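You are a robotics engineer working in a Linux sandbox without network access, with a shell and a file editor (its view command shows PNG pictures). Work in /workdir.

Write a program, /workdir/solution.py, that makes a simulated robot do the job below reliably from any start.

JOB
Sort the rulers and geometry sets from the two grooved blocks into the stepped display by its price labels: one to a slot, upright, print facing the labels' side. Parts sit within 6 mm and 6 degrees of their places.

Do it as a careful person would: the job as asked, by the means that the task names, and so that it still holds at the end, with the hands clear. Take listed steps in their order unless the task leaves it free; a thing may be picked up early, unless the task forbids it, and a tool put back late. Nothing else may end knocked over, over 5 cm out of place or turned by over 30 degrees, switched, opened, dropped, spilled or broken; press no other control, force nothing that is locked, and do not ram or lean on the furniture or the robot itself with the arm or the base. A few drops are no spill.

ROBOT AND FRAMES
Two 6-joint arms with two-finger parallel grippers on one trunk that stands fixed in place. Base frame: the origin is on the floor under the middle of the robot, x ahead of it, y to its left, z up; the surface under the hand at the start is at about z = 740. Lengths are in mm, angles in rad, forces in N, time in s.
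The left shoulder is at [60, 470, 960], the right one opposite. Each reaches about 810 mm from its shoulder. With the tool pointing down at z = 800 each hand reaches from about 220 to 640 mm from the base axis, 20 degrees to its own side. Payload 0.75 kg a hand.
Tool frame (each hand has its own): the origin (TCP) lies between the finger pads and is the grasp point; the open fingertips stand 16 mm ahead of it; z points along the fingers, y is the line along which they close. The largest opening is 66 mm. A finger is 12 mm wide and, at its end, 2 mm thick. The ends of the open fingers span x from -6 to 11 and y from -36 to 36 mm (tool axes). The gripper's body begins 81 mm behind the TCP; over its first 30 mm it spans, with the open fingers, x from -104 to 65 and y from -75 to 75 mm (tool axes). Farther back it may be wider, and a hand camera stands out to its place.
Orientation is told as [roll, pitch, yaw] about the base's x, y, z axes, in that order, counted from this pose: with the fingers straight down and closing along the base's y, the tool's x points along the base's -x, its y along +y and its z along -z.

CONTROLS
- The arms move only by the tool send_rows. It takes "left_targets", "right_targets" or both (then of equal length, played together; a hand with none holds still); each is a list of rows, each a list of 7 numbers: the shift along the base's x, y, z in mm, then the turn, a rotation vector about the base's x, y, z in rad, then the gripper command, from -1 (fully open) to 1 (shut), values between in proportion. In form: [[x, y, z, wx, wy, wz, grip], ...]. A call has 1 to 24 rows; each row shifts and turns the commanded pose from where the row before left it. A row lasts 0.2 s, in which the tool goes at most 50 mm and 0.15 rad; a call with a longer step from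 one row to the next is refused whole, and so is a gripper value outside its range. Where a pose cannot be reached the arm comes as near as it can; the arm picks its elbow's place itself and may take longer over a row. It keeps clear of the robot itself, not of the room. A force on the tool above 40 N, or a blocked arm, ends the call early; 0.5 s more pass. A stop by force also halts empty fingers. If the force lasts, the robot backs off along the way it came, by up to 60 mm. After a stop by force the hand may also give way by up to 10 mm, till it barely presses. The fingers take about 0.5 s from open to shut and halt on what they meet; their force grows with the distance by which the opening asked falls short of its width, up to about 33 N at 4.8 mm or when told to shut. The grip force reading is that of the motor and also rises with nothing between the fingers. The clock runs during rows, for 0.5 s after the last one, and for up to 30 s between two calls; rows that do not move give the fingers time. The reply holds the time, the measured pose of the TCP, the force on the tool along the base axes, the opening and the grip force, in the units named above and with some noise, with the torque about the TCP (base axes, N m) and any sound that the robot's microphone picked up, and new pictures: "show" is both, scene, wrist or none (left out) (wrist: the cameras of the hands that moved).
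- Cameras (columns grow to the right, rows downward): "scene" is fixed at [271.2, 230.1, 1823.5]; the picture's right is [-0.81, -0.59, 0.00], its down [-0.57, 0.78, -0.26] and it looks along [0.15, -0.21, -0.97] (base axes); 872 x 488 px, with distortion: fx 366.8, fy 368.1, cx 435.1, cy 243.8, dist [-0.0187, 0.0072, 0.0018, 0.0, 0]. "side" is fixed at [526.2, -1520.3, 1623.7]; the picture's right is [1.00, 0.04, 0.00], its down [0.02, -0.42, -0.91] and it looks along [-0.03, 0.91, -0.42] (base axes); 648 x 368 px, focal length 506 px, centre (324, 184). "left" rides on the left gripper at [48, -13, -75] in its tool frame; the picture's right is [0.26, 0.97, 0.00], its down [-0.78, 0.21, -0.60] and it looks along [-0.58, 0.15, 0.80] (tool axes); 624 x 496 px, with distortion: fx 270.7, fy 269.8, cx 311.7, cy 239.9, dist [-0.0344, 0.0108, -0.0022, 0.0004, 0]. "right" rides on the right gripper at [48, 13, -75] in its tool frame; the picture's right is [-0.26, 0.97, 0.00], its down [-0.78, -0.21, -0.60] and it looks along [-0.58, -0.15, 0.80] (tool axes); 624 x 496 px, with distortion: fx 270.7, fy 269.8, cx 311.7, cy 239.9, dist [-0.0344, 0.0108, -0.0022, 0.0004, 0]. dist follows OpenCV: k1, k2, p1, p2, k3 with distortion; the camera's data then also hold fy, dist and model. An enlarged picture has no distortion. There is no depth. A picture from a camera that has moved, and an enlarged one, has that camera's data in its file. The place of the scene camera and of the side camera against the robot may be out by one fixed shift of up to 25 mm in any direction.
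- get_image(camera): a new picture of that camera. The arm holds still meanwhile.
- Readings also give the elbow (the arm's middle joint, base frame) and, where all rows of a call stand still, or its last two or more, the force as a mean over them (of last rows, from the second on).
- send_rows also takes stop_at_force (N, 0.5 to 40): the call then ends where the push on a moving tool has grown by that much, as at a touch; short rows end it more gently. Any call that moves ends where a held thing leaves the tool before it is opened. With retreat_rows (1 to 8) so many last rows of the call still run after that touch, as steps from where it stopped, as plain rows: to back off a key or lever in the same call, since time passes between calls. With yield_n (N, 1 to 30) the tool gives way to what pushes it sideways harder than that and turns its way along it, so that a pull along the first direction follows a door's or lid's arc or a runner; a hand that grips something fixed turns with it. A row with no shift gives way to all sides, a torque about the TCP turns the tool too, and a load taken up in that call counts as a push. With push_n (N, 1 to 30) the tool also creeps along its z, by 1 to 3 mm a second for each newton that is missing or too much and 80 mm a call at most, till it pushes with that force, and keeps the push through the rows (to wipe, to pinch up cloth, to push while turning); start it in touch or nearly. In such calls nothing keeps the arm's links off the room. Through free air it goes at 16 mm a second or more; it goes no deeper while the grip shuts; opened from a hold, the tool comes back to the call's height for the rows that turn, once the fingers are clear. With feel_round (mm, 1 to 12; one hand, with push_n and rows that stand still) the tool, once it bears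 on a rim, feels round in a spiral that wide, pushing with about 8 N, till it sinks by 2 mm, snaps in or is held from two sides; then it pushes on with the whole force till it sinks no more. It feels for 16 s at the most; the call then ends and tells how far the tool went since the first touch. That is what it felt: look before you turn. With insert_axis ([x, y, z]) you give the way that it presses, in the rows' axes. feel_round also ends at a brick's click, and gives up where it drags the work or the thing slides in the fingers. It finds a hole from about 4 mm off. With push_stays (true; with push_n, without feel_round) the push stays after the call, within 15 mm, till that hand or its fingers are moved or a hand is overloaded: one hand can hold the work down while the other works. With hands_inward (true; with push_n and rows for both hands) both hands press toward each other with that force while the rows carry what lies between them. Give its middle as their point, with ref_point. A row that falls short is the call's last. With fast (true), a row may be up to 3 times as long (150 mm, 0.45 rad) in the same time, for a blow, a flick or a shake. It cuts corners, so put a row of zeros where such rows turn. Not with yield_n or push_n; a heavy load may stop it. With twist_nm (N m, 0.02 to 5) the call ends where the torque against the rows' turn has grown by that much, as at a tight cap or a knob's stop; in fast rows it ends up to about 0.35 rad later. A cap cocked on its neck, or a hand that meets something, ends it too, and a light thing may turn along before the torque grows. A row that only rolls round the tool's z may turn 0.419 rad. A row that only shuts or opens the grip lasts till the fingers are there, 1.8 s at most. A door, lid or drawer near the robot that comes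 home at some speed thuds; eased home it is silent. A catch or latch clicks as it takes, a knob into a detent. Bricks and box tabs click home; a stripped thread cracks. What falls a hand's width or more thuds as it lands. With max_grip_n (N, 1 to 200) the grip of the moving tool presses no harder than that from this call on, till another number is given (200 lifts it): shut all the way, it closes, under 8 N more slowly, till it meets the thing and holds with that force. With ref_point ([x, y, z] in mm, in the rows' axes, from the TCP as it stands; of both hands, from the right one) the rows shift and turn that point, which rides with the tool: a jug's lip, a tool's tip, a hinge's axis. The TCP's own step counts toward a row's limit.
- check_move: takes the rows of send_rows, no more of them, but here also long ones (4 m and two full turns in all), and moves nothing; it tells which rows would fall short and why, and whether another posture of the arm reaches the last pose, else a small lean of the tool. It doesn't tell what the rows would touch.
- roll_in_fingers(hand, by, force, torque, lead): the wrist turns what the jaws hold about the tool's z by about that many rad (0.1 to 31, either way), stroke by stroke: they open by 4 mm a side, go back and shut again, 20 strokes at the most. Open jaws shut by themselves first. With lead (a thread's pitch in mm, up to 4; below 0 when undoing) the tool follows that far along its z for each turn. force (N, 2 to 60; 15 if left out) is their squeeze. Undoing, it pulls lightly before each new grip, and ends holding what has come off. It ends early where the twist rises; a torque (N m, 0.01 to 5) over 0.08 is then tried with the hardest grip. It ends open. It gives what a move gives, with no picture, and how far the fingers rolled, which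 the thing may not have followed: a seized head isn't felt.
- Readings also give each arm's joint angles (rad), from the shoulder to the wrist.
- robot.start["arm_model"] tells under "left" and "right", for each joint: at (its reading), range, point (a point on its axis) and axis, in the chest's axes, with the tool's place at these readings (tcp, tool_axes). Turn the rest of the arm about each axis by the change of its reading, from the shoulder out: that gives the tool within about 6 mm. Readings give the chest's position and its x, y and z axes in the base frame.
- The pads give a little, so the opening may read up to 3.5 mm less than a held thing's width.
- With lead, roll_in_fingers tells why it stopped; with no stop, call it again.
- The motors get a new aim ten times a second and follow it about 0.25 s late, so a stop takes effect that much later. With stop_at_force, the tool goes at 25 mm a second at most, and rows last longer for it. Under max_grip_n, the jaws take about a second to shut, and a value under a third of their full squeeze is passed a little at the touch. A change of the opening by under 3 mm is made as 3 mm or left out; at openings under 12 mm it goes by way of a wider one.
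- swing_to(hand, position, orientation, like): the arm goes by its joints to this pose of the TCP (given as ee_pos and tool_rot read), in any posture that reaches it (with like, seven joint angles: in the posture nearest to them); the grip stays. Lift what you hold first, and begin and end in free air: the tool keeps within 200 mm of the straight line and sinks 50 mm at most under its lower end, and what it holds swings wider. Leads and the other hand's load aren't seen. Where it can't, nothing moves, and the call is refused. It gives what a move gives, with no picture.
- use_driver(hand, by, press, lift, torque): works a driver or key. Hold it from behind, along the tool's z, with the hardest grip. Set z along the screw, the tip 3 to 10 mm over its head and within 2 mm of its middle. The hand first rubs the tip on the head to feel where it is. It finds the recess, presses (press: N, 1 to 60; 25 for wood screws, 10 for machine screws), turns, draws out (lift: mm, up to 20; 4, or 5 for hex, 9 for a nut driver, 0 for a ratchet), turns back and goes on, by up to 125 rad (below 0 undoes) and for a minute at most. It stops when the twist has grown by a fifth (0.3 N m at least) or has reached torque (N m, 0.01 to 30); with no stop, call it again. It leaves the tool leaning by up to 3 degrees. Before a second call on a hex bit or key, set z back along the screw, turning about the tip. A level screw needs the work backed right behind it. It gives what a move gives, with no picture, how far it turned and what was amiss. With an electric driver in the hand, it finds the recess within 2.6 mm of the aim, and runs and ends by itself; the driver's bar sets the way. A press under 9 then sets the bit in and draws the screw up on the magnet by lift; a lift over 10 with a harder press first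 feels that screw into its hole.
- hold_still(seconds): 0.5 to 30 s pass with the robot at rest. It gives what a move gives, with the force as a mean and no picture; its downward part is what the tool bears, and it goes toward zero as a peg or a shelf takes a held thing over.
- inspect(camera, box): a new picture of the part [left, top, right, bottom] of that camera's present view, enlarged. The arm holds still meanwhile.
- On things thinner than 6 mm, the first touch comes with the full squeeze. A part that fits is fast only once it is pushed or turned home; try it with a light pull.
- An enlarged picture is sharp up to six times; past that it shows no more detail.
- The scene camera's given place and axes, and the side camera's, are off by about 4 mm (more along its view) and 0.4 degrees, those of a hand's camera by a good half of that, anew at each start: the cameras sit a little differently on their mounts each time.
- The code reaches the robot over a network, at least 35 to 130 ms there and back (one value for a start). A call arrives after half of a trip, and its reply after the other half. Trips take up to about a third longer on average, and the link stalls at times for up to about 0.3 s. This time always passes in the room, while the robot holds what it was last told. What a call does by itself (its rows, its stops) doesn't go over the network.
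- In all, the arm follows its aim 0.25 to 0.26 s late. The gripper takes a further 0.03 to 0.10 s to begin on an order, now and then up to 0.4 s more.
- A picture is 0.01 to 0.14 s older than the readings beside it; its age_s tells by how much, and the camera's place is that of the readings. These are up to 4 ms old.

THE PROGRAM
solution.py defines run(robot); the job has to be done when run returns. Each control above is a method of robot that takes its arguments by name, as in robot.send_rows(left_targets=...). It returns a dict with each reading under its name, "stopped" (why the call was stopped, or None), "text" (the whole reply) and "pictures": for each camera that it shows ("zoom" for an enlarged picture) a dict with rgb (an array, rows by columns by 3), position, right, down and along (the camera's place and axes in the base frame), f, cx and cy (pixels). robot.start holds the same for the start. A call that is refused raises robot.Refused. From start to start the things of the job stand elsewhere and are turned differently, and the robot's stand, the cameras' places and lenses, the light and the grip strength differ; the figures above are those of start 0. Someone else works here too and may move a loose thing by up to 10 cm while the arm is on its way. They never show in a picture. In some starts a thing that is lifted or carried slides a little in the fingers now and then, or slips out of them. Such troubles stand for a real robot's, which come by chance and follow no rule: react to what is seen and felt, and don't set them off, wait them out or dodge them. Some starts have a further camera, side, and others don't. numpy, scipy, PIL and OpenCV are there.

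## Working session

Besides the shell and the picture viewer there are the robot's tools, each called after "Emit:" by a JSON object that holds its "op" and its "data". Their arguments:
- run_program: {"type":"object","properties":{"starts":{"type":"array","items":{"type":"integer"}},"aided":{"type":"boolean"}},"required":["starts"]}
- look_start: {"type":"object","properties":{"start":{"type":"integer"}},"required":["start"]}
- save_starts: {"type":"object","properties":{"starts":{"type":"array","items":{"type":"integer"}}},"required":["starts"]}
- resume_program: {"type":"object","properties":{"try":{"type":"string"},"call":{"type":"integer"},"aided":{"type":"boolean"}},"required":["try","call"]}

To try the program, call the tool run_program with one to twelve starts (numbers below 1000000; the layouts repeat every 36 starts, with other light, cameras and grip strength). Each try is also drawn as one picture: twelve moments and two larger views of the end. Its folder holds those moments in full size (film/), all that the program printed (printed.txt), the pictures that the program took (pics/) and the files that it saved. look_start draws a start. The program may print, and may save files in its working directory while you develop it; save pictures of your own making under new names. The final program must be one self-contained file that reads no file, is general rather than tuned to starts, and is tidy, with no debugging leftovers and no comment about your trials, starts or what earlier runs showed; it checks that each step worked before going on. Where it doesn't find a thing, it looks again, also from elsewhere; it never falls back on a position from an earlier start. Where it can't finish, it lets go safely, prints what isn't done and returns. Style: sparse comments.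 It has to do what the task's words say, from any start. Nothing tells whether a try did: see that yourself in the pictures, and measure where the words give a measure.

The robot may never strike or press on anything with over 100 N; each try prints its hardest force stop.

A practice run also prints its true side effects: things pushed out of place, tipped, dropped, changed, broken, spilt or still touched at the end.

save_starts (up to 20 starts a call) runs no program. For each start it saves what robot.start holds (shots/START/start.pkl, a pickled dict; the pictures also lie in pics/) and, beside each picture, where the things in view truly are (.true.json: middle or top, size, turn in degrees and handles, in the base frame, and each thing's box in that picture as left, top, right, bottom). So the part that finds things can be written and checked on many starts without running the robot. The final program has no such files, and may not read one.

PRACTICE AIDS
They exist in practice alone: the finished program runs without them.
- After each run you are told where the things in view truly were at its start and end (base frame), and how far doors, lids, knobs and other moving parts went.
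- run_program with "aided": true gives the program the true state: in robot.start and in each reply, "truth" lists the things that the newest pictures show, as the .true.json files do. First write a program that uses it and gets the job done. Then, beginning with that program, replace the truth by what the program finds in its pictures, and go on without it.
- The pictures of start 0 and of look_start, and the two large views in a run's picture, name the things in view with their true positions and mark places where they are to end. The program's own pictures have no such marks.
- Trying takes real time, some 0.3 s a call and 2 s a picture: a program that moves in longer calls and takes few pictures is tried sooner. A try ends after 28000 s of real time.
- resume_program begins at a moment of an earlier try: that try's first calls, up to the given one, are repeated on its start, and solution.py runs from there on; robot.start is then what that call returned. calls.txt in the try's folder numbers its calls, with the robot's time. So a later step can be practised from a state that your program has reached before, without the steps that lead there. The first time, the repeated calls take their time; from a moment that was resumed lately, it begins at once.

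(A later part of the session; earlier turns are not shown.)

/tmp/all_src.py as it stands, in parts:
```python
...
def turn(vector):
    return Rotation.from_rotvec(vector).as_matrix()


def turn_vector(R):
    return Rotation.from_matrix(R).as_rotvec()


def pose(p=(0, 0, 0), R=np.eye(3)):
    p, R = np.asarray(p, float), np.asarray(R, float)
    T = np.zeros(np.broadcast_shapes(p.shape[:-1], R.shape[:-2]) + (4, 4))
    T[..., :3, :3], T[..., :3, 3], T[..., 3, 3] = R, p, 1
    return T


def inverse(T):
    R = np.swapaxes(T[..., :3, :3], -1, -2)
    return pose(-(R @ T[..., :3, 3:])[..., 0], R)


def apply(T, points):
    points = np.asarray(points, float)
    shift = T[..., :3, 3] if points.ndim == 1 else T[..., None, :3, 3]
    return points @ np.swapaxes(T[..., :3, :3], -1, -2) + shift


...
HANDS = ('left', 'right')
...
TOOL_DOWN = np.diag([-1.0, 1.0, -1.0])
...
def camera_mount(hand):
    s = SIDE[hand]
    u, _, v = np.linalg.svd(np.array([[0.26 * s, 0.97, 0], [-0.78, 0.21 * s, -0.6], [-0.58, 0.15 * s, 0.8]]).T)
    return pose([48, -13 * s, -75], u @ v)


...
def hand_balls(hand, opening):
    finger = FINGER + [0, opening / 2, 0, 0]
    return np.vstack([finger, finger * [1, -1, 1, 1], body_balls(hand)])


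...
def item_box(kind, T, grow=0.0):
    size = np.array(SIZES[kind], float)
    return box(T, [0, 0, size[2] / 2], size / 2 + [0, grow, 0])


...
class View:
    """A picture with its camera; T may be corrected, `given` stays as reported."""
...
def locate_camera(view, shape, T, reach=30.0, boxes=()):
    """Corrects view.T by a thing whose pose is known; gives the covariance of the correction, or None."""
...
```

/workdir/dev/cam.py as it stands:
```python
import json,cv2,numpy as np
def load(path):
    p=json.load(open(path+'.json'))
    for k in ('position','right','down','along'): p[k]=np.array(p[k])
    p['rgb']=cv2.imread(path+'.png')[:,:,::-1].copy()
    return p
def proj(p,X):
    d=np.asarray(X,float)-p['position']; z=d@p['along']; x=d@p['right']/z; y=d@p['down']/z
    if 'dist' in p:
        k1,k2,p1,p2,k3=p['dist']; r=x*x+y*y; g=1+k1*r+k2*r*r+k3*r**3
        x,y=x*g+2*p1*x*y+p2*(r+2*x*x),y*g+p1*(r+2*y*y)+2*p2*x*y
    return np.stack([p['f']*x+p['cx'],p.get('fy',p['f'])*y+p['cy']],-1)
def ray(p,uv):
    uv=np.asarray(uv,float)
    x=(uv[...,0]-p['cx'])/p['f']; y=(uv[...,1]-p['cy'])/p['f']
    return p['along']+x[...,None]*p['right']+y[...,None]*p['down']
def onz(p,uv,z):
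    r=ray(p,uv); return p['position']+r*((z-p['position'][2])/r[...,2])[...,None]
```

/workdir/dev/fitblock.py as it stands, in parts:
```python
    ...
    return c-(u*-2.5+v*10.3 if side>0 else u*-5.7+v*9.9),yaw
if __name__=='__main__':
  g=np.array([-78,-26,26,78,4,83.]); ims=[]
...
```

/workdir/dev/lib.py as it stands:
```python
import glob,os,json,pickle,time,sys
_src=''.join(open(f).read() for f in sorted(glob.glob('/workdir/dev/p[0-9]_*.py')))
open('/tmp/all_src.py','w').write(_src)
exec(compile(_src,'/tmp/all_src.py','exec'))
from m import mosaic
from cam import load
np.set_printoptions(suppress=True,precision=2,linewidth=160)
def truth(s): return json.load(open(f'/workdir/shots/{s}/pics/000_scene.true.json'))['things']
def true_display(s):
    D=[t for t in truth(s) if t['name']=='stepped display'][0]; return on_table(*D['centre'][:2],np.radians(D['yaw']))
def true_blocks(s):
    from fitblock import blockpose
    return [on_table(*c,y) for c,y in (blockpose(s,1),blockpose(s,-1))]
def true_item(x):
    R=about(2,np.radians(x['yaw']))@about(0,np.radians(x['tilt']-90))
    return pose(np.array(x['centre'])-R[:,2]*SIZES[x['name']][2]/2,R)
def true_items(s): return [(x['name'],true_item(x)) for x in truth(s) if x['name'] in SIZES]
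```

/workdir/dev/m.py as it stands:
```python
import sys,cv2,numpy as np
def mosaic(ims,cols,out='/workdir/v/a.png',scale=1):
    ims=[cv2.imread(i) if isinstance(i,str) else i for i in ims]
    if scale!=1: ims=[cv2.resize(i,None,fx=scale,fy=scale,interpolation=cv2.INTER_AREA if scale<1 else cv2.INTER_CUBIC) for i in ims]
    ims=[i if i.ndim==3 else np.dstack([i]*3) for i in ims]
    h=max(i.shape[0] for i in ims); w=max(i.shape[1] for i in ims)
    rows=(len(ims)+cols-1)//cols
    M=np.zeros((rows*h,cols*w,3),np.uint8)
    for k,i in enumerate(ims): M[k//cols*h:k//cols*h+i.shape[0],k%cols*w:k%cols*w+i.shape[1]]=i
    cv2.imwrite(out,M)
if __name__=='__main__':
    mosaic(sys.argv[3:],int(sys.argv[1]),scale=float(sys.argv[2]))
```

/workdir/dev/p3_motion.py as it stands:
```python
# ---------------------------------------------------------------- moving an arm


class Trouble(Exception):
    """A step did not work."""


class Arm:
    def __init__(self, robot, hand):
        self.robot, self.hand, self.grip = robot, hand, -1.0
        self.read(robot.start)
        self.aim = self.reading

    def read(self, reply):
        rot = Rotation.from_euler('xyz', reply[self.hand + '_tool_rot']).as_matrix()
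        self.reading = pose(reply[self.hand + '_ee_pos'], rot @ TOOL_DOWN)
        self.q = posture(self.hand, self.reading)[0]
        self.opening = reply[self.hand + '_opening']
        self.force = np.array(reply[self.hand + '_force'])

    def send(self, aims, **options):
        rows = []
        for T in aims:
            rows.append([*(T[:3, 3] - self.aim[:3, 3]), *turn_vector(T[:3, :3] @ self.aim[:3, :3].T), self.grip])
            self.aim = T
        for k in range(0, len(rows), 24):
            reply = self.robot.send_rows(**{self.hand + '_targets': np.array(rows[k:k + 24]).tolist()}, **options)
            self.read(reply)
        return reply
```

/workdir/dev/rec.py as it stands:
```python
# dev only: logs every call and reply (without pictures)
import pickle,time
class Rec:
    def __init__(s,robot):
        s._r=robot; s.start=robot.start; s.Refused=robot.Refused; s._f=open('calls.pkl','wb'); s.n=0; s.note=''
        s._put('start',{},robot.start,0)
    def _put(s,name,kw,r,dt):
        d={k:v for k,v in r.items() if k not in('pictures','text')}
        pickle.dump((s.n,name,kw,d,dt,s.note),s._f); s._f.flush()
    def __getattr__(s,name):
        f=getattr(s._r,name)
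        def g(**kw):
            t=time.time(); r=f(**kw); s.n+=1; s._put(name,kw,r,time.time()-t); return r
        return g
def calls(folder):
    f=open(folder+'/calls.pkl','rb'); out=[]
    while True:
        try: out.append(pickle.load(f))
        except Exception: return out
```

Emit:
{"op": "run_program", "data": {"starts": [10,5,12]}}

```text
start 10: the program crashed; ended at 6 s after 4 calls; force stops 0; side effects: none; picture: runs/009_start10/film.png
truly, at the start (base frame, mm): stepped display middle [493.0, 64.0, 788.0], turned -97.0 degrees; long ruler middle [515.0, -265.0, 867.0], turned -111.0 degrees; short ruler middle [462.0, -252.0, 842.0], turned -111.0 degrees; long ruler middle [424.0, -355.0, 867.0], turned -111.0 degrees; short ruler middle [327.0, -312.0, 842.0], turned 69.0 degrees; violet ruler middle [360.0, -228.0, 848.0], turned -111.0 degrees; geometry set middle [476.0, -353.0, 855.0], turned -111.0 degrees; long ruler middle [462.0, 369.0, 867.0], turned -88.0 degrees; short ruler middle [409.0, 337.0, 842.0], turned -88.0 degrees; violet ruler middle [458.0, 449.0, 848.0], turned -88.0 degrees; geometry set middle [400.0, -260.0, 855.0], turned 69.0 degrees; long ruler middle [408.0, 442.0, 867.0], turned 92.0 degrees; short ruler middle [302.0, 433.0, 842.0], turned -88.0 degrees; violet ruler middle [306.0, 338.0, 848.0], turned 92.0 degrees; geometry set middle [354.0, 355.0, 855.0], turned -88.0 degrees; grooved block middle [375.0, 386.0, 762.0], turned -88.0 degrees
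truly, at the end (base frame, mm): stepped display middle [493.0, 64.0, 788.0], turned -97.0 degrees; long ruler middle [515.0, -265.0, 867.0], turned -111.0 degrees; short ruler middle [462.0, -252.0, 842.0], turned -111.0 degrees; long ruler middle [424.0, -355.0, 867.0], turned -111.0 degrees; short ruler middle [327.0, -312.0, 842.0], turned 69.0 degrees; violet ruler middle [360.0, -228.0, 848.0], turned -111.0 degrees; geometry set middle [476.0, -353.0, 855.0], turned -111.0 degrees; long ruler middle [462.0, 369.0, 867.0], turned -88.0 degrees; short ruler middle [409.0, 337.0, 842.0], turned -88.0 degrees; violet ruler middle [458.0, 449.0, 848.0], turned -88.0 degrees; geometry set middle [400.0, -260.0, 855.0], turned 69.0 degrees; long ruler middle [408.0, 442.0, 867.0], turned 92.0 degrees; short ruler middle [302.0, 433.0, 842.0], turned -88.0 degrees; violet ruler middle [306.0, 338.0, 848.0], turned 92.0 degrees; geometry set middle [354.0, 355.0, 855.0], turned -88.0 degrees; grooved block middle [375.0, 386.0, 762.0], turned -88.0 degrees
Traceback (most recent call last):
  File "solution.py", line 41, in run
    snap(h,'view')
    ~~~~^^^^^^^^^^
  File "solution.py", line 30, in snap
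    r=robot.get_image(camera=h); A[h].read(r); log.append((robot.n,h,tag,posture(h,A[h].aim)[0])); pickle.dump((s,log),open('log.pkl','wb'))
                                 ~~~~~~~~~^^^
  File "/tmp/all_src.py", line 682, in read
    rot = Rotation.from_euler('xyz', reply[self.hand + '_tool_rot']).as_matrix()
                                     ~~~~~^^^^^^^^^^^^^^^^^^^^^^^^^
KeyError: 'left_tool_rot'

start 5: the program crashed; ended at 7 s after 4 calls; force stops 0; side effects: none; picture: runs/009_start5/film.png
truly, at the start (base frame, mm): stepped display middle [505.0, 70.0, 788.0], turned -91.0 degrees; long ruler middle [562.0, -279.0, 867.0], turned -120.0 degrees; short ruler middle [512.0, -257.0, 842.0], turned -120.0 degrees; long ruler middle [458.0, -353.0, 867.0], turned -120.0 degrees; short ruler middle [369.0, -295.0, 842.0], turned 60.0 degrees; violet ruler middle [415.0, -218.0, 848.0], turned -120.0 degrees; geometry set middle [510.0, -359.0, 855.0], turned -120.0 degrees; long ruler middle [496.0, 429.0, 867.0], turned -82.0 degrees; short ruler middle [447.0, 392.0, 842.0], turned -82.0 degrees; violet ruler middle [483.0, 508.0, 848.0], turned -82.0 degrees; geometry set middle [450.0, -255.0, 855.0], turned 60.0 degrees; long ruler middle [434.0, 497.0, 867.0], turned 98.0 degrees; short ruler middle [330.0, 477.0, 842.0], turned -82.0 degrees; violet ruler middle [343.0, 383.0, 848.0], turned 98.0 degrees; geometry set middle [390.0, 405.0, 855.0], turned -82.0 degrees; grooved block middle [457.0, -288.0, 762.0], turned -120.0 degrees
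truly, at the end (base frame, mm): stepped display middle [505.0, 70.0, 788.0], turned -91.0 degrees; long ruler middle [562.0, -279.0, 867.0], turned -120.0 degrees; short ruler middle [512.0, -257.0, 842.0], turned -120.0 degrees; long ruler middle [458.0, -353.0, 867.0], turned -120.0 degrees; short ruler middle [369.0, -295.0, 842.0], turned 60.0 degrees; violet ruler middle [415.0, -218.0, 848.0], turned -120.0 degrees; geometry set middle [510.0, -359.0, 855.0], turned -120.0 degrees; long ruler middle [496.0, 429.0, 867.0], turned -82.0 degrees; short ruler middle [447.0, 392.0, 842.0], turned -82.0 degrees; violet ruler middle [483.0, 508.0, 848.0], turned -82.0 degrees; geometry set middle [450.0, -255.0, 855.0], turned 60.0 degrees; long ruler middle [434.0, 497.0, 867.0], turned 98.0 degrees; short ruler middle [330.0, 477.0, 842.0], turned -82.0 degrees; violet ruler middle [343.0, 383.0, 848.0], turned 98.0 degrees; geometry set middle [390.0, 405.0, 855.0], turned -82.0 degrees; grooved block middle [408.0, 437.0, 762.0], turned -82.0 degrees
Traceback (most recent call last):
  File "solution.py", line 41, in run
    snap(h,'view')
    ~~~~^^^^^^^^^^
  File "solution.py", line 30, in snap
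    r=robot.get_image(camera=h); A[h].read(r); log.append((robot.n,h,tag,posture(h,A[h].aim)[0])); pickle.dump((s,log),open('log.pkl','wb'))
                                 ~~~~~~~~~^^^
  File "/tmp/all_src.py", line 682, in read
    rot = Rotation.from_euler('xyz', reply[self.hand + '_tool_rot']).as_matrix()
                                     ~~~~~^^^^^^^^^^^^^^^^^^^^^^^^^
KeyError: 'left_tool_rot'

start 12: the program crashed; ended at 7 s after 4 calls; force stops 0; side effects: none; picture: runs/009_start12/film.png
truly, at the start (base frame, mm): stepped display middle [457.0, 104.0, 788.0], turned -171.0 degrees; long ruler middle [478.0, -132.0, 867.0], turned -102.0 degrees; short ruler middle [424.0, -127.0, 842.0], turned -102.0 degrees; long ruler middle [402.0, -235.0, 867.0], turned -102.0 degrees; short ruler middle [300.0, -208.0, 842.0], turned 78.0 degrees; violet ruler middle [319.0, -120.0, 848.0], turned -102.0 degrees; geometry set middle [453.0, -225.0, 855.0], turned -102.0 degrees; long ruler middle [571.0, 427.0, 867.0], turned -55.0 degrees; short ruler middle [543.0, 372.0, 842.0], turned -55.0 degrees; violet ruler middle [524.0, 492.0, 848.0], turned -55.0 degrees; geometry set middle [364.0, -145.0, 855.0], turned 78.0 degrees; long ruler middle [485.0, 459.0, 867.0], turned 125.0 degrees; short ruler middle [401.0, 395.0, 842.0], turned -55.0 degrees; violet ruler middle [455.0, 317.0, 848.0], turned 125.0 degrees; geometry set middle [487.0, 357.0, 855.0], turned -55.0 degrees; grooved block middle [381.0, -174.0, 762.0], turned -102.0 degrees
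truly, at the end (base frame, mm): stepped display middle [457.0, 104.0, 788.0], turned -171.0 degrees; long ruler middle [478.0, -132.0, 867.0], turned -102.0 degrees; short ruler middle [424.0, -127.0, 842.0], turned -102.0 degrees; long ruler middle [402.0, -235.0, 867.0], turned -102.0 degrees; short ruler middle [300.0, -208.0, 842.0], turned 78.0 degrees; violet ruler middle [319.0, -120.0, 848.0], turned -102.0 degrees; geometry set middle [453.0, -225.0, 855.0], turned -102.0 degrees; long ruler middle [571.0, 427.0, 867.0], turned -55.0 degrees; short ruler middle [543.0, 372.0, 842.0], turned -55.0 degrees; violet ruler middle [524.0, 492.0, 848.0], turned -55.0 degrees; geometry set middle [364.0, -145.0, 855.0], turned 78.0 degrees; long ruler middle [485.0, 459.0, 867.0], turned 125.0 degrees; short ruler middle [401.0, 395.0, 842.0], turned -55.0 degrees; violet ruler middle [455.0, 317.0, 848.0], turned 125.0 degrees; geometry set middle [487.0, 357.0, 855.0], turned -55.0 degrees; grooved block middle [489.0, 395.0, 762.0], turned -55.0 degrees
Traceback (most recent call last):
  File "solution.py", line 41, in run
    snap(h,'view')
    ~~~~^^^^^^^^^^
  File "solution.py", line 30, in snap
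    r=robot.get_image(camera=h); A[h].read(r); log.append((robot.n,h,tag,posture(h,A[h].aim)[0])); pickle.dump((s,log),open('log.pkl','wb'))
                                 ~~~~~~~~~^^^
  File "/tmp/all_src.py", line 682, in read
    rot = Rotation.from_euler('xyz', reply[self.hand + '_tool_rot']).as_matrix()
                                     ~~~~~^^^^^^^^^^^^^^^^^^^^^^^^^
KeyError: 'left_tool_rot'
```

```bash
cd /workdir; ls -ld --time-style=full-iso runs/009*/solution.py runs/009*/printed.txt
```

```text
-rw-r--r-- 1 agent agent  773 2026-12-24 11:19:32.235216349 +0000 runs/009_start10/printed.txt
-rw-r--r-- 1 agent agent 2554 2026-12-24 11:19:22.985461703 +0000 runs/009_start10/solution.py
-rw-r--r-- 1 agent agent  773 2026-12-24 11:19:33.191216306 +0000 runs/009_start12/printed.txt
-rw-r--r-- 1 agent agent 2554 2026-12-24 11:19:21.944615571 +0000 runs/009_start12/solution.py
-rw-r--r-- 1 agent agent  773 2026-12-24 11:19:33.447216295 +0000 runs/009_start5/printed.txt
-rw-r--r-- 1 agent agent 2554 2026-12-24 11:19:22.643783781 +0000 runs/009_start5/solution.py
```

```bash
cd /workdir; sed -i 's/r=robot.get_image(camera=h); A\[h\].read(r); /r=robot.get_image(camera=h); /' solution.py; cat runs/009_start10/pics/004_left.json; python - <<'EOF'
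import sys; sys.path.insert(0,'dev')
from lib import *
from rec import calls
c=calls('runs/009_start10'); print(c[-1][3]); print({k:v for k,v in c[-2][3].items() if 'left' in k})
for s in (10,5,12):
    st=pickle.load(open(f'shots/{s}/start.pkl','rb'))
    for h in HANDS:
        T=pose(st[h+'_ee_pos'],Rotation.from_euler('xyz',st[h+'_tool_rot']).as_matrix()@TOOL_DOWN)
        M=inverse(T)@View(st['pictures'][h]).given; print(s,h,M[:3,3],np.degrees(turn_vector(M[:3,:3]@camera_mount(h)[:3,:3].T)))
EOF
```

```text
{'stopped': None, 'taken': ''}
{'left_ee_pos': [325.6, 175.8, 1013.3], 'left_tool_rot': [0.311, -0.688, -1.066], 'left_force': [-1.1, -0.8, 6.2], 'left_wrist_torque': [0.17, 0.19, 0.19], 'left_opening': 66.0, 'left_gripper_force': 0.1, 'left_joint angles': [0.956, -0.243, 0.0, 2.171, -0.471, 0.552, 0.321], 'left_elbow': [51.9, 482.1, 1266.1], "left joints allow a turn about the tool's z of": [3.316, -2.618]}
10 left [ 47.01 -12.52 -74.96] [-0.02  0.22  0.06]
10 right [ 47.88  12.67 -75.71] [ 0.12  0.25 -0.15]
5 left [ 47.37 -12.83 -74.88] [-0.16  0.04  0.11]
5 right [ 47.65  12.99 -75.64] [ 0.09  0.   -0.03]
12 left [ 48.27 -12.58 -74.76] [-0.22  0.08  0.06]
12 right [ 47.51  12.03 -76.05] [ 0.02  0.18 -0.15]cat: runs/009_start10/pics/004_left.json: No such file or directory
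```

Emit:
{"op": "run_program", "data": {"starts": [10,5,12], "aided": true}}

```text
start 10: the program crashed; ended at 8 s after 7 calls; force stops 0; side effects: none; picture: runs/010_start10/film.png
truly, at the start (base frame, mm): stepped display middle [493.0, 64.0, 788.0], turned -97.0 degrees; long ruler middle [515.0, -265.0, 867.0], turned -111.0 degrees; short ruler middle [462.0, -252.0, 842.0], turned -111.0 degrees; long ruler middle [424.0, -355.0, 867.0], turned -111.0 degrees; short ruler middle [327.0, -312.0, 842.0], turned 69.0 degrees; violet ruler middle [360.0, -228.0, 848.0], turned -111.0 degrees; geometry set middle [476.0, -353.0, 855.0], turned -111.0 degrees; long ruler middle [462.0, 369.0, 867.0], turned -88.0 degrees; short ruler middle [409.0, 337.0, 842.0], turned -88.0 degrees; violet ruler middle [458.0, 449.0, 848.0], turned -88.0 degrees; geometry set middle [400.0, -260.0, 855.0], turned 69.0 degrees; long ruler middle [408.0, 442.0, 867.0], turned 92.0 degrees; short ruler middle [302.0, 433.0, 842.0], turned -88.0 degrees; violet ruler middle [306.0, 338.0, 848.0], turned 92.0 degrees; geometry set middle [354.0, 355.0, 855.0], turned -88.0 degrees; grooved block middle [375.0, 386.0, 762.0], turned -88.0 degrees
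truly, at the end (base frame, mm): stepped display middle [493.0, 64.0, 788.0], turned -97.0 degrees; long ruler middle [515.0, -265.0, 867.0], turned -111.0 degrees; short ruler middle [462.0, -252.0, 842.0], turned -111.0 degrees; long ruler middle [424.0, -355.0, 867.0], turned -111.0 degrees; short ruler middle [327.0, -312.0, 842.0], turned 69.0 degrees; violet ruler middle [360.0, -228.0, 848.0], turned -111.0 degrees; geometry set middle [476.0, -353.0, 855.0], turned -111.0 degrees; long ruler middle [462.0, 369.0, 867.0], turned -88.0 degrees; short ruler middle [409.0, 337.0, 842.0], turned -88.0 degrees; violet ruler middle [458.0, 449.0, 848.0], turned -88.0 degrees; geometry set middle [400.0, -260.0, 855.0], turned 69.0 degrees; long ruler middle [408.0, 442.0, 867.0], turned 92.0 degrees; short ruler middle [302.0, 433.0, 842.0], turned -88.0 degrees; violet ruler middle [306.0, 338.0, 848.0], turned 92.0 degrees; geometry set middle [354.0, 355.0, 855.0], turned -88.0 degrees; grooved block middle [375.0, 386.0, 762.0], turned -88.0 degrees
Traceback (most recent call last):
  File "solution.py", line 45, in run
    a.send(forward(h,np.array([q+dq,q+dq,q+dq*.5,q+dq*.2,q]))); snap(h,f'back{sg}')
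    ~~~~~~^^^^^^^^^^^^^^^^^^^^^^^^^^^^^^^^^^^^^^^^^^^^^^^^^^^^
  File "/tmp/all_src.py", line 694, in send
    reply = self.robot.send_rows(**{self.hand + '_targets': np.array(rows[k:k + 24]).tolist()}, **options)
  File "/workdir/dev/rec.py", line 13, in g
    t=time.time(); r=f(**kw); s.n+=1; s._put(name,kw,r,time.time()-t); return r
                     ~^^^^^^
Refused: row 1 steps farther than a row can; nothing moved

start 5: the program crashed; ended at 7 s after 5 calls; force stops 0; side effects: none; picture: runs/010_start5/film.png
truly, at the start (base frame, mm): stepped display middle [505.0, 70.0, 788.0], turned -91.0 degrees; long ruler middle [562.0, -279.0, 867.0], turned -120.0 degrees; short ruler middle [512.0, -257.0, 842.0], turned -120.0 degrees; long ruler middle [458.0, -353.0, 867.0], turned -120.0 degrees; short ruler middle [369.0, -295.0, 842.0], turned 60.0 degrees; violet ruler middle [415.0, -218.0, 848.0], turned -120.0 degrees; geometry set middle [510.0, -359.0, 855.0], turned -120.0 degrees; long ruler middle [496.0, 429.0, 867.0], turned -82.0 degrees; short ruler middle [447.0, 392.0, 842.0], turned -82.0 degrees; violet ruler middle [483.0, 508.0, 848.0], turned -82.0 degrees; geometry set middle [450.0, -255.0, 855.0], turned 60.0 degrees; long ruler middle [434.0, 497.0, 867.0], turned 98.0 degrees; short ruler middle [330.0, 477.0, 842.0], turned -82.0 degrees; violet ruler middle [343.0, 383.0, 848.0], turned 98.0 degrees; geometry set middle [390.0, 405.0, 855.0], turned -82.0 degrees; grooved block middle [457.0, -288.0, 762.0], turned -120.0 degrees
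truly, at the end (base frame, mm): stepped display middle [505.0, 70.0, 788.0], turned -91.0 degrees; long ruler middle [562.0, -279.0, 867.0], turned -120.0 degrees; short ruler middle [512.0, -257.0, 842.0], turned -120.0 degrees; long ruler middle [458.0, -353.0, 867.0], turned -120.0 degrees; short ruler middle [369.0, -295.0, 842.0], turned 60.0 degrees; violet ruler middle [415.0, -218.0, 848.0], turned -120.0 degrees; geometry set middle [510.0, -359.0, 855.0], turned -120.0 degrees; long ruler middle [496.0, 429.0, 867.0], turned -82.0 degrees; short ruler middle [447.0, 392.0, 842.0], turned -82.0 degrees; violet ruler middle [483.0, 508.0, 848.0], turned -82.0 degrees; geometry set middle [450.0, -255.0, 855.0], turned 60.0 degrees; long ruler middle [434.0, 497.0, 867.0], turned 98.0 degrees; short ruler middle [330.0, 477.0, 842.0], turned -82.0 degrees; violet ruler middle [343.0, 383.0, 848.0], turned 98.0 degrees; geometry set middle [390.0, 405.0, 855.0], turned -82.0 degrees; grooved block middle [408.0, 437.0, 762.0], turned -82.0 degrees
Traceback (most recent call last):
  File "solution.py", line 45, in run
    a.send(forward(h,np.array([q+dq,q+dq,q+dq*.5,q+dq*.2,q]))); snap(h,f'back{sg}')
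    ~~~~~~^^^^^^^^^^^^^^^^^^^^^^^^^^^^^^^^^^^^^^^^^^^^^^^^^^^^
  File "/tmp/all_src.py", line 694, in send
    reply = self.robot.send_rows(**{self.hand + '_targets': np.array(rows[k:k + 24]).tolist()}, **options)
  File "/workdir/dev/rec.py", line 13, in g
    t=time.time(); r=f(**kw); s.n+=1; s._put(name,kw,r,time.time()-t); return r
                     ~^^^^^^
Refused: row 1 steps farther than a row can; nothing moved

start 12: the program crashed; ended at 29 s after 25 calls; force stops 0; side effects: none; picture: runs/010_start12/film.png
truly, at the start (base frame, mm): stepped display middle [457.0, 104.0, 788.0], turned -171.0 degrees; long ruler middle [478.0, -132.0, 867.0], turned -102.0 degrees; short ruler middle [424.0, -127.0, 842.0], turned -102.0 degrees; long ruler middle [402.0, -235.0, 867.0], turned -102.0 degrees; short ruler middle [300.0, -208.0, 842.0], turned 78.0 degrees; violet ruler middle [319.0, -120.0, 848.0], turned -102.0 degrees; geometry set middle [453.0, -225.0, 855.0], turned -102.0 degrees; long ruler middle [571.0, 427.0, 867.0], turned -55.0 degrees; short ruler middle [543.0, 372.0, 842.0], turned -55.0 degrees; violet ruler middle [524.0, 492.0, 848.0], turned -55.0 degrees; geometry set middle [364.0, -145.0, 855.0], turned 78.0 degrees; long ruler middle [485.0, 459.0, 867.0], turned 125.0 degrees; short ruler middle [401.0, 395.0, 842.0], turned -55.0 degrees; violet ruler middle [455.0, 317.0, 848.0], turned 125.0 degrees; geometry set middle [487.0, 357.0, 855.0], turned -55.0 degrees; grooved block middle [381.0, -174.0, 762.0], turned -102.0 degrees
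truly, at the end (base frame, mm): stepped display middle [457.0, 104.0, 788.0], turned -171.0 degrees; long ruler middle [478.0, -132.0, 867.0], turned -102.0 degrees; short ruler middle [424.0, -127.0, 842.0], turned -102.0 degrees; long ruler middle [402.0, -235.0, 867.0], turned -102.0 degrees; short ruler middle [300.0, -208.0, 842.0], turned 78.0 degrees; violet ruler middle [319.0, -120.0, 848.0], turned -102.0 degrees; geometry set middle [453.0, -225.0, 855.0], turned -102.0 degrees; long ruler middle [571.0, 427.0, 867.0], turned -55.0 degrees; short ruler middle [543.0, 372.0, 842.0], turned -55.0 degrees; violet ruler middle [524.0, 492.0, 848.0], turned -55.0 degrees; geometry set middle [364.0, -145.0, 855.0], turned 78.0 degrees; long ruler middle [485.0, 459.0, 867.0], turned 125.0 degrees; short ruler middle [401.0, 395.0, 842.0], turned -55.0 degrees; violet ruler middle [455.0, 317.0, 848.0], turned 125.0 degrees; geometry set middle [487.0, 357.0, 855.0], turned -55.0 degrees; grooved block middle [489.0, 395.0, 762.0], turned -55.0 degrees
Traceback (most recent call last):
  File "solution.py", line 45, in run
    a.send(forward(h,np.array([q+dq,q+dq,q+dq*.5,q+dq*.2,q]))); snap(h,f'back{sg}')
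    ~~~~~~^^^^^^^^^^^^^^^^^^^^^^^^^^^^^^^^^^^^^^^^^^^^^^^^^^^^
  File "/tmp/all_src.py", line 694, in send
    reply = self.robot.send_rows(**{self.hand + '_targets': np.array(rows[k:k + 24]).tolist()}, **options)
  File "/workdir/dev/rec.py", line 13, in g
    t=time.time(); r=f(**kw); s.n+=1; s._put(name,kw,r,time.time()-t); return r
                     ~^^^^^^
Refused: row 1 steps farther than a row can; nothing moved
```

```bash
cd /workdir; ls -ld --time-style=full-iso runs/010*/solution.py runs/010*/printed.txt
```

```text
-rw-r--r-- 1 agent agent  993 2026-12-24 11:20:53.323212707 +0000 runs/010_start10/printed.txt
-rw-r--r-- 1 agent agent 2540 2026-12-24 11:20:37.934724136 +0000 runs/010_start10/solution.py
-rw-r--r-- 1 agent agent  993 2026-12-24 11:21:25.135211279 +0000 runs/010_start12/printed.txt
-rw-r--r-- 1 agent agent 2540 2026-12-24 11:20:36.027322470 +0000 runs/010_start12/solution.py
-rw-r--r-- 1 agent agent  993 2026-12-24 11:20:49.263212890 +0000 runs/010_start5/printed.txt
-rw-r--r-- 1 agent agent 2540 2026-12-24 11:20:37.060326095 +0000 runs/010_start5/solution.py
```

```bash
cd /workdir; python - <<'EOF'
s=open('dev/p3_motion.py').read()
s=s.replace("""        for T in aims:
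            rows.append([*(T[:3, 3] - self.aim[:3, 3]), *turn_vector(T[:3, :3] @ self.aim[:3, :3].T), self.grip])
""","""        for T in aims:
            step = np.r_[T[:3, 3] - self.aim[:3, 3], turn_vector(T[:3, :3] @ self.aim[:3, :3].T)]
            n = 1 + int(max(np.linalg.norm(step[:3]) / 49, np.linalg.norm(step[3:]) / 0.147))
            rows += [[*(step / n), self.grip]] * n
""")
open('dev/p3_motion.py','w').write(s)
EOF
cat > dev/mock0.py <<'EOF'
from lib import *
class Mock:
    class Refused(Exception): pass
    def __init__(s,n):
        s.start=pickle.load(open(f'/workdir/shots/{n}/start.pkl','rb')); s.t=0
        s.T={h:pose(s.start[h+'_ee_pos'],Rotation.from_euler('xyz',s.start[h+'_tool_rot']).as_matrix()@TOOL_DOWN) for h in HANDS}
    def reply(s):
        r=dict(s.start,time_s=s.t,pictures={})
        for h in HANDS: r[h+'_ee_pos']=list(s.T[h][:3,3]); r[h+'_tool_rot']=list(Rotation.from_matrix(s.T[h][:3,:3]@TOOL_DOWN).as_euler('xyz'))
        return r
    def send_rows(s,**kw):
        for h in HANDS:
            for r in kw.get(h+'_targets',[]):
                assert np.linalg.norm(r[:3])<=50 and np.linalg.norm(r[3:6])<=.15
                s.T[h]=pose(s.T[h][:3,3]+r[:3],turn(r[3:6])@s.T[h][:3,:3]); s.t+=.2
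        s.t+=.5; return s.reply()
    def get_image(s,camera): return dict(pictures={camera:s.start['pictures'][camera]})
if __name__=='__main__':
    import runpy; os.makedirs('/tmp/mk',exist_ok=True); os.chdir('/tmp/mk')
    for n in sys.argv[1:]:
        m=Mock(int(n)); t=time.time(); runpy.run_path('/workdir/solution.py')['run'](m); print(n,m.t,time.time()-t)
EOF
python dev/mock0.py 10 5 12
```

```text
10 201.29999999999814 0.4878809452056885
5 196.29999999999845 0.3967280387878418
12 206.89999999999773 0.5701801776885986
```

Emit:
{"op": "run_program", "data": {"starts": [10,5,12], "aided": true}}

```text
start 10: the program ran to its end; ended at 211 s after 173 calls; force stops 0; side effects: none; picture: runs/011_start10/film.png
truly, at the start (base frame, mm): stepped display middle [493.0, 64.0, 788.0], turned -97.0 degrees; long ruler middle [515.0, -265.0, 867.0], turned -111.0 degrees; short ruler middle [462.0, -252.0, 842.0], turned -111.0 degrees; long ruler middle [424.0, -355.0, 867.0], turned -111.0 degrees; short ruler middle [327.0, -312.0, 842.0], turned 69.0 degrees; violet ruler middle [360.0, -228.0, 848.0], turned -111.0 degrees; geometry set middle [476.0, -353.0, 855.0], turned -111.0 degrees; long ruler middle [462.0, 369.0, 867.0], turned -88.0 degrees; short ruler middle [409.0, 337.0, 842.0], turned -88.0 degrees; violet ruler middle [458.0, 449.0, 848.0], turned -88.0 degrees; geometry set middle [400.0, -260.0, 855.0], turned 69.0 degrees; long ruler middle [408.0, 442.0, 867.0], turned 92.0 degrees; short ruler middle [302.0, 433.0, 842.0], turned -88.0 degrees; violet ruler middle [306.0, 338.0, 848.0], turned 92.0 degrees; geometry set middle [354.0, 355.0, 855.0], turned -88.0 degrees; grooved block middle [375.0,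 386.0, 762.0], turned -88.0 degrees
truly, at the end (base frame, mm): stepped display middle [493.0, 64.0, 788.0], turned -97.0 degrees; long ruler middle [515.0, -265.0, 867.0], turned -111.0 degrees; short ruler middle [462.0, -252.0, 842.0], turned -111.0 degrees; long ruler middle [424.0, -355.0, 867.0], turned -111.0 degrees; short ruler middle [327.0, -312.0, 842.0], turned 69.0 degrees; violet ruler middle [360.0, -228.0, 848.0], turned -111.0 degrees; geometry set middle [476.0, -353.0, 855.0], turned -111.0 degrees; long ruler middle [462.0, 369.0, 867.0], turned -88.0 degrees; short ruler middle [409.0, 337.0, 842.0], turned -88.0 degrees; violet ruler middle [458.0, 449.0, 848.0], turned -88.0 degrees; geometry set middle [400.0, -260.0, 855.0], turned 69.0 degrees; long ruler middle [408.0, 442.0, 867.0], turned 92.0 degrees; short ruler middle [302.0, 433.0, 842.0], turned -88.0 degrees; violet ruler middle [306.0, 338.0, 848.0], turned 92.0 degrees; geometry set middle [354.0, 355.0, 855.0], turned -88.0 degrees; grooved block middle [412.0, -291.0, 762.0], turned -111.0 degrees

start 5: the program ran to its end; ended at 218 s after 173 calls; force stops 0; side effects: none; picture: runs/011_start5/film.png
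truly, at the start (base frame, mm): stepped display middle [505.0, 70.0, 788.0], turned -91.0 degrees; long ruler middle [562.0, -279.0, 867.0], turned -120.0 degrees; short ruler middle [512.0, -257.0, 842.0], turned -120.0 degrees; long ruler middle [458.0, -353.0, 867.0], turned -120.0 degrees; short ruler middle [369.0, -295.0, 842.0], turned 60.0 degrees; violet ruler middle [415.0, -218.0, 848.0], turned -120.0 degrees; geometry set middle [510.0, -359.0, 855.0], turned -120.0 degrees; long ruler middle [496.0, 429.0, 867.0], turned -82.0 degrees; short ruler middle [447.0, 392.0, 842.0], turned -82.0 degrees; violet ruler middle [483.0, 508.0, 848.0], turned -82.0 degrees; geometry set middle [450.0, -255.0, 855.0], turned 60.0 degrees; long ruler middle [434.0, 497.0, 867.0], turned 98.0 degrees; short ruler middle [330.0, 477.0, 842.0], turned -82.0 degrees; violet ruler middle [343.0, 383.0, 848.0], turned 98.0 degrees; geometry set middle [390.0, 405.0, 855.0], turned -82.0 degrees; grooved block middle [457.0, -288.0, 762.0], turned -120.0 degrees
truly, at the end (base frame, mm): stepped display middle [505.0, 70.0, 788.0], turned -91.0 degrees; long ruler middle [562.0, -279.0, 867.0], turned -120.0 degrees; short ruler middle [512.0, -257.0, 842.0], turned -120.0 degrees; long ruler middle [458.0, -353.0, 867.0], turned -120.0 degrees; short ruler middle [369.0, -295.0, 842.0], turned 60.0 degrees; violet ruler middle [415.0, -218.0, 848.0], turned -120.0 degrees; geometry set middle [510.0, -359.0, 855.0], turned -120.0 degrees; long ruler middle [496.0, 429.0, 867.0], turned -82.0 degrees; short ruler middle [447.0, 392.0, 842.0], turned -82.0 degrees; violet ruler middle [483.0, 508.0, 848.0], turned -82.0 degrees; geometry set middle [450.0, -255.0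, 855.0], turned 60.0 degrees; long ruler middle [434.0, 497.0, 867.0], turned 98.0 degrees; short ruler middle [330.0, 477.0, 842.0], turned -82.0 degrees; violet ruler middle [343.0, 383.0, 848.0], turned 98.0 degrees; geometry set middle [390.0, 405.0, 855.0], turned -82.0 degrees

start 12: the program ran to its end; ended at 221 s after 173 calls; force stops 0; side effects: none; picture: runs/011_start12/film.png
truly, at the start (base frame, mm): stepped display middle [457.0, 104.0, 788.0], turned -171.0 degrees; long ruler middle [478.0, -132.0, 867.0], turned -102.0 degrees; short ruler middle [424.0, -127.0, 842.0], turned -102.0 degrees; long ruler middle [402.0, -235.0, 867.0], turned -102.0 degrees; short ruler middle [300.0, -208.0, 842.0], turned 78.0 degrees; violet ruler middle [319.0, -120.0, 848.0], turned -102.0 degrees; geometry set middle [453.0, -225.0, 855.0], turned -102.0 degrees; long ruler middle [571.0, 427.0, 867.0], turned -55.0 degrees; short ruler middle [543.0, 372.0, 842.0], turned -55.0 degrees; violet ruler middle [524.0, 492.0, 848.0], turned -55.0 degrees; geometry set middle [364.0, -145.0, 855.0], turned 78.0 degrees; long ruler middle [485.0, 459.0, 867.0], turned 125.0 degrees; short ruler middle [401.0, 395.0, 842.0], turned -55.0 degrees; violet ruler middle [455.0, 317.0, 848.0], turned 125.0 degrees; geometry set middle [487.0, 357.0, 855.0], turned -55.0 degrees; grooved block middle [381.0, -174.0, 762.0], turned -102.0 degrees
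truly, at the end (base frame, mm): stepped display middle [455.0, 103.0, 788.0], turned -170.0 degrees; long ruler middle [478.0, -132.0, 867.0], turned -102.0 degrees; short ruler middle [424.0, -127.0, 842.0], turned -102.0 degrees; long ruler middle [402.0, -235.0, 867.0], turned -102.0 degrees; short ruler middle [300.0, -208.0, 842.0], turned 78.0 degrees; violet ruler middle [319.0, -120.0, 848.0], turned -102.0 degrees; geometry set middle [453.0, -225.0, 855.0], turned -102.0 degrees; long ruler middle [571.0, 427.0, 867.0], turned -55.0 degrees; short ruler middle [543.0, 372.0, 842.0], turned -55.0 degrees; violet ruler middle [524.0, 492.0, 848.0], turned -55.0 degrees; geometry set middle [364.0, -145.0, 855.0], turned 78.0 degrees; long ruler middle [485.0, 459.0, 867.0], turned 125.0 degrees; short ruler middle [401.0, 395.0, 842.0], turned -55.0 degrees; violet ruler middle [455.0, 317.0, 848.0], turned 125.0 degrees; geometry set middle [487.0, 357.0, 855.0], turned -55.0 degrees; grooved block middle [381.0, -174.0, 762.0], turned -102.0 degrees
```

```bash
cd /workdir; ls -ld --time-style=full-iso runs/011*/solution.py runs/011*/printed.txt; cat runs/011_start10/pics/004_left.json
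```

```text
-rw-r--r-- 1 agent agent    0 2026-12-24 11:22:31.563053386 +0000 runs/011_start10/printed.txt
-rw-r--r-- 1 agent agent 2540 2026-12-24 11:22:31.070855410 +0000 runs/011_start10/solution.py
-rw-r--r-- 1 agent agent    0 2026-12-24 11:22:31.459303005 +0000 runs/011_start12/printed.txt
-rw-r--r-- 1 agent agent 2540 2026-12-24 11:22:30.955275643 +0000 runs/011_start12/solution.py
-rw-r--r-- 1 agent agent    0 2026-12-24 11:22:32.498500052 +0000 runs/011_start5/printed.txt
-rw-r--r-- 1 agent agent 2540 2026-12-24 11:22:31.982197810 +0000 runs/011_start5/solution.pycat: runs/011_start10/pics/004_left.json: No such file or directory
```

```bash
cd /workdir; ls runs/011_start10/pics | head -14 | tr '\n' ' '; cat > dev/t5.py <<'EOF'
from lib import *
from rec import calls
for s in (10,5,12):
    f=f'/workdir/runs/011_start{s}'; _,log=pickle.load(open(f+'/log.pkl','rb')); C=calls(f)
    D=true_display(s); boxes=[item_box(k,T) for k,T in true_items(s)]
    pics=sorted(p[:-4] for p in glob.glob(f+'/pics/*.png') if not p.split('/')[-1].startswith('000'))
    print(len(pics),len(log),'dt',{k:np.mean([c[4] for c in C if c[1]==k]).round(2) for k in('send_rows','get_image')})
    out=[]
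    for p,(n,h,tag,qa) in zip(pics,log):
        pic=load(p); r=C[n-1][3]
        T=View(pic).given@inverse(camera_mount(h)); b=hand_balls(h,66)[:26]
        v=View(pic,(apply(T,b[:,:3]),b[:,3])); t=time.time(); cov=locate_camera(v,'display',D,45,boxes)
        E=inverse(v.given)@v.T
        if s==10: print(n,h,tag,np.round(getattr(v,'share',0),2),E[:3,3].round(1),np.degrees(turn_vector(E[:3,:3])).round(2),None if cov is None else (np.sqrt(np.diag(cov))*[1,1,1,57,57,57]).round(2),round(time.time()-t,2))
        out.append(dict(n=n,h=h,tag=tag,given=v.given,T=v.T,cov=cov,qa=qa,r=r,share=getattr(v,'share',0),p=p))
    print(s,sum(o['cov'] is not None for o in out))
    pickle.dump(out,open(f+'/pnp.pkl','wb'))
EOF
python dev/t5.py; cat runs/011_start10/pics/$(ls runs/011_start10/pics | sed -n 11p)
```

```text
000_left.json 000_left.png 000_right.json 000_right.png 000_scene.json 000_scene.png 000_side.json 000_side.png 005_left.json 005_left.png 007_left.json 007_left.png 009_left.json 009_left.png 40 40 dt {'send_rows': np.float64(1.58), 'get_image': np.float64(1.63)}
4 left view [  1. 344.] [-7.3  1.3  1.4] [-1.79  0.05  0.52] [0.5  0.51 0.18 0.07 0.06 0.04] 0.09
6 left back1 [  1. 362.] [-7.3  0.7  1.4] [-1.71  0.03  0.63] [0.46 0.47 0.16 0.07 0.06 0.04] 0.09
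8 left back-1 [  1. 340.] [-7.1  1.1  1.2] [-1.86 -0.12  0.57] [0.51 0.51 0.18 0.07 0.06 0.04] 0.08
10 left view [  1. 359.] [-4.3  1.3  3.6] [3.47 1.27 0.04] [0.38 0.27 0.14 0.04 0.06 0.08] 0.08
22 left view [  1. 344.] [-4.9  6.2 -2.7] [-1.91  4.82  0.04] [0.69 0.67 0.23 0.1  0.1  0.04] 0.09
24 left view [  1. 381.] [-14.   -0.9 -10.4] [-0.58 -3.04 -3.08] [0.39 0.27 0.16 0.05 0.07 0.03] 0.09
26 left back1 [  0.99 380.  ] [-13.8  -0.9 -10.2] [-0.54 -2.98 -3.11] [0.4  0.27 0.17 0.05 0.07 0.03] 0.09
28 left back-1 [  1. 364.] [-14.   -0.9 -10.2] [-0.5  -3.03 -3.09] [0.39 0.3  0.15 0.05 0.07 0.03] 0.08
31 left view [ 0.33 81.  ] [0. 0. 0.] [0. 0. 0.] None 0.07
44 left view [  0.97 329.  ] [-5.1 -6.2  6.1] [3.54 4.4  0.02] [0.26 0.26 0.16 0.05 0.04 0.07] 0.08
47 left view [  0.99 270.  ] [ 1.8 -9.   9.6] [-3.12 -1.35 -3.69] [0.49 0.43 0.21 0.08 0.09 0.03] 0.07
49 left back1 [  0.98 257.  ] [ 1.8 -9.1  9.5] [-3.09 -1.34 -3.83] [0.5  0.45 0.21 0.08 0.09 0.03] 0.07
51 left back-1 [  0.98 295.  ] [ 2.4 -8.5  9.2] [-2.96 -1.34 -3.71] [0.53 0.44 0.23 0.07 0.09 0.03] 0.08
54 left view [  1. 264.] [-5.8  6.8  4.9] [-1.74  0.16  0.91] [0.45 0.58 0.23 0.09 0.07 0.07] 0.07
66 left view [  0.65 256.  ] [-1.6 38.7  9.7] [ 2.81  0.85 -2.14] [0.74 1.36 0.67 0.23 0.1  0.05] 0.09
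69 left view [  0.99 341.  ] [  0.3 -11.    9.7] [-4.16  2.47 -1.18] [0.54 0.45 0.2  0.08 0.11 0.02] 0.08
71 left back1 [  0.99 319.  ] [ -0.8 -11.7  10.5] [-4.37  2.8  -1.25] [0.6  0.5  0.17 0.1  0.13 0.02] 0.09
73 left back-1 [  0.99 337.  ] [ -1.2 -11.2   9.6] [-4.22  2.73 -1.24] [0.56 0.46 0.21 0.08 0.11 0.02] 0.08
75 left view [  1. 289.] [-6.8 -6.1  6. ] [0.85 5.07 0.7 ] [0.26 0.41 0.18 0.1  0.06 0.06] 0.08
87 left view [  1. 240.] [-3.  11.4 -5.1] [0.29 5.19 0.73] [0.55 0.58 0.24 0.12 0.12 0.05] 0.06
90 right view [  1. 348.] [ 5.1 -6.5  1.8] [-2.55  0.02 -0.56] [0.63 0.65 0.28 0.1  0.09 0.03] 0.09
92 right back1 [  1. 355.] [ 5.7 -6.7  1.7] [-2.59  0.03 -0.52] [0.56 0.58 0.24 0.09 0.08 0.03] 0.09
94 right back-1 [  1. 334.] [ 5.  -6.9  2. ] [-2.61  0.11 -0.5 ] [0.7  0.75 0.31 0.11 0.09 0.03] 0.09
96 right view [  1. 343.] [ 8.4 -1.6  3.1] [-1.38  0.04 -1.67] [0.4  0.31 0.14 0.05 0.07 0.04] 0.08
109 right view [  0.99 319.  ] [-3.8  0.3 -2.8] [ 2.11  0.46 -0.27] [0.25 0.3  0.21 0.08 0.04 0.03] 0.09
111 right view [  0.98 291.  ] [ 5.  -2.5  4.5] [ 2.21 -0.9  -0.69] [0.33 0.3  0.22 0.05 0.05 0.07] 0.07
113 right back1 [  1. 292.] [ 4.7 -2.5  4.8] [ 2.13 -0.8  -0.56] [0.33 0.29 0.21 0.05 0.05 0.07] 0.08
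115 right back-1 [  1. 293.] [ 4.7 -2.8  4.4] [ 2.1  -0.87 -0.56] [0.36 0.35 0.21 0.05 0.04 0.07] 0.08
117 right view [  1. 269.] [ 5.  -6.9 -2.4] [-1.35  1.96  0.27] [0.44 0.55 0.22 0.1  0.08 0.03] 0.08
129 right view [  1. 275.] [ 0.1 -6.2  4.3] [-1.83  1.62  1.25] [1.01 0.79 0.33 0.13 0.16 0.04] 0.08
131 right view [  0.97 281.  ] [ 6.3 -5.4  0.4] [-2.59  0.18 -0.31] [0.29 0.33 0.13 0.08 0.06 0.02] 0.08
133 right back1 [  0.98 257.  ] [ 6.3 -5.7  0.6] [-2.56  0.16 -0.39] [0.3  0.27 0.14 0.07 0.07 0.03] 0.07
135 right back-1 [  0.97 279.  ] [ 6.9 -5.1  0.5] [-2.62  0.21 -0.29] [0.29 0.33 0.13 0.08 0.06 0.02] 0.08
137 right view [  1. 288.] [ 3.9 -6.7 -0.9] [-1.76  1.62  0.56] [0.59 0.64 0.2  0.11 0.1  0.04] 0.08
150 right view [  1. 293.] [4.7 1.6 3.4] [ 0.39 -1.36 -1.73] [0.41 0.45 0.18 0.07 0.06 0.06] 0.08
153 right view [  1. 392.] [ 0.1 -5.1 -5.4] [1.2  1.74 0.46] [0.42 0.39 0.19 0.06 0.06 0.02] 0.09
155 right back1 [  1. 359.] [-0.  -5.8 -5.5] [1.13 1.81 0.42] [0.45 0.46 0.22 0.07 0.07 0.03] 0.09
157 right back-1 [  1. 391.] [ 0.  -5.5 -5.3] [1.16 1.8  0.39] [0.43 0.39 0.19 0.06 0.07 0.02] 0.09
159 right view [  0.99 322.  ] [-6.7 -0.   0. ] [ 1.44  0.22 -1.55] [0.27 0.26 0.19 0.07 0.05 0.03] 0.09
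172 right view [  1. 350.] [ 7.5 -2.9  3.7] [-1.53 -2.23 -0.87] [0.51 0.62 0.14 0.09 0.07 0.04] 0.09
10 39
40 40 dt {'send_rows': np.float64(1.64), 'get_image': np.float64(1.72)}
5 40
40 40 dt {'send_rows': np.float64(1.71), 'get_image': np.float64(1.73)}
12 40
{"position": [254.7, 230.1, 1019.6], "right": [0.6232, 0.7784, 0.075], "down": [0.1355, -0.2018, 0.97], "along": [0.7702, -0.5943, -0.2312], "f": 270.7, "cx": 311.7, "cy": 239.9, "fy": 269.8, "dist": [-0.0344, 0.0108, -0.0022, 0.0004, 0], "model": "radial", "age_s": 0.041}
```

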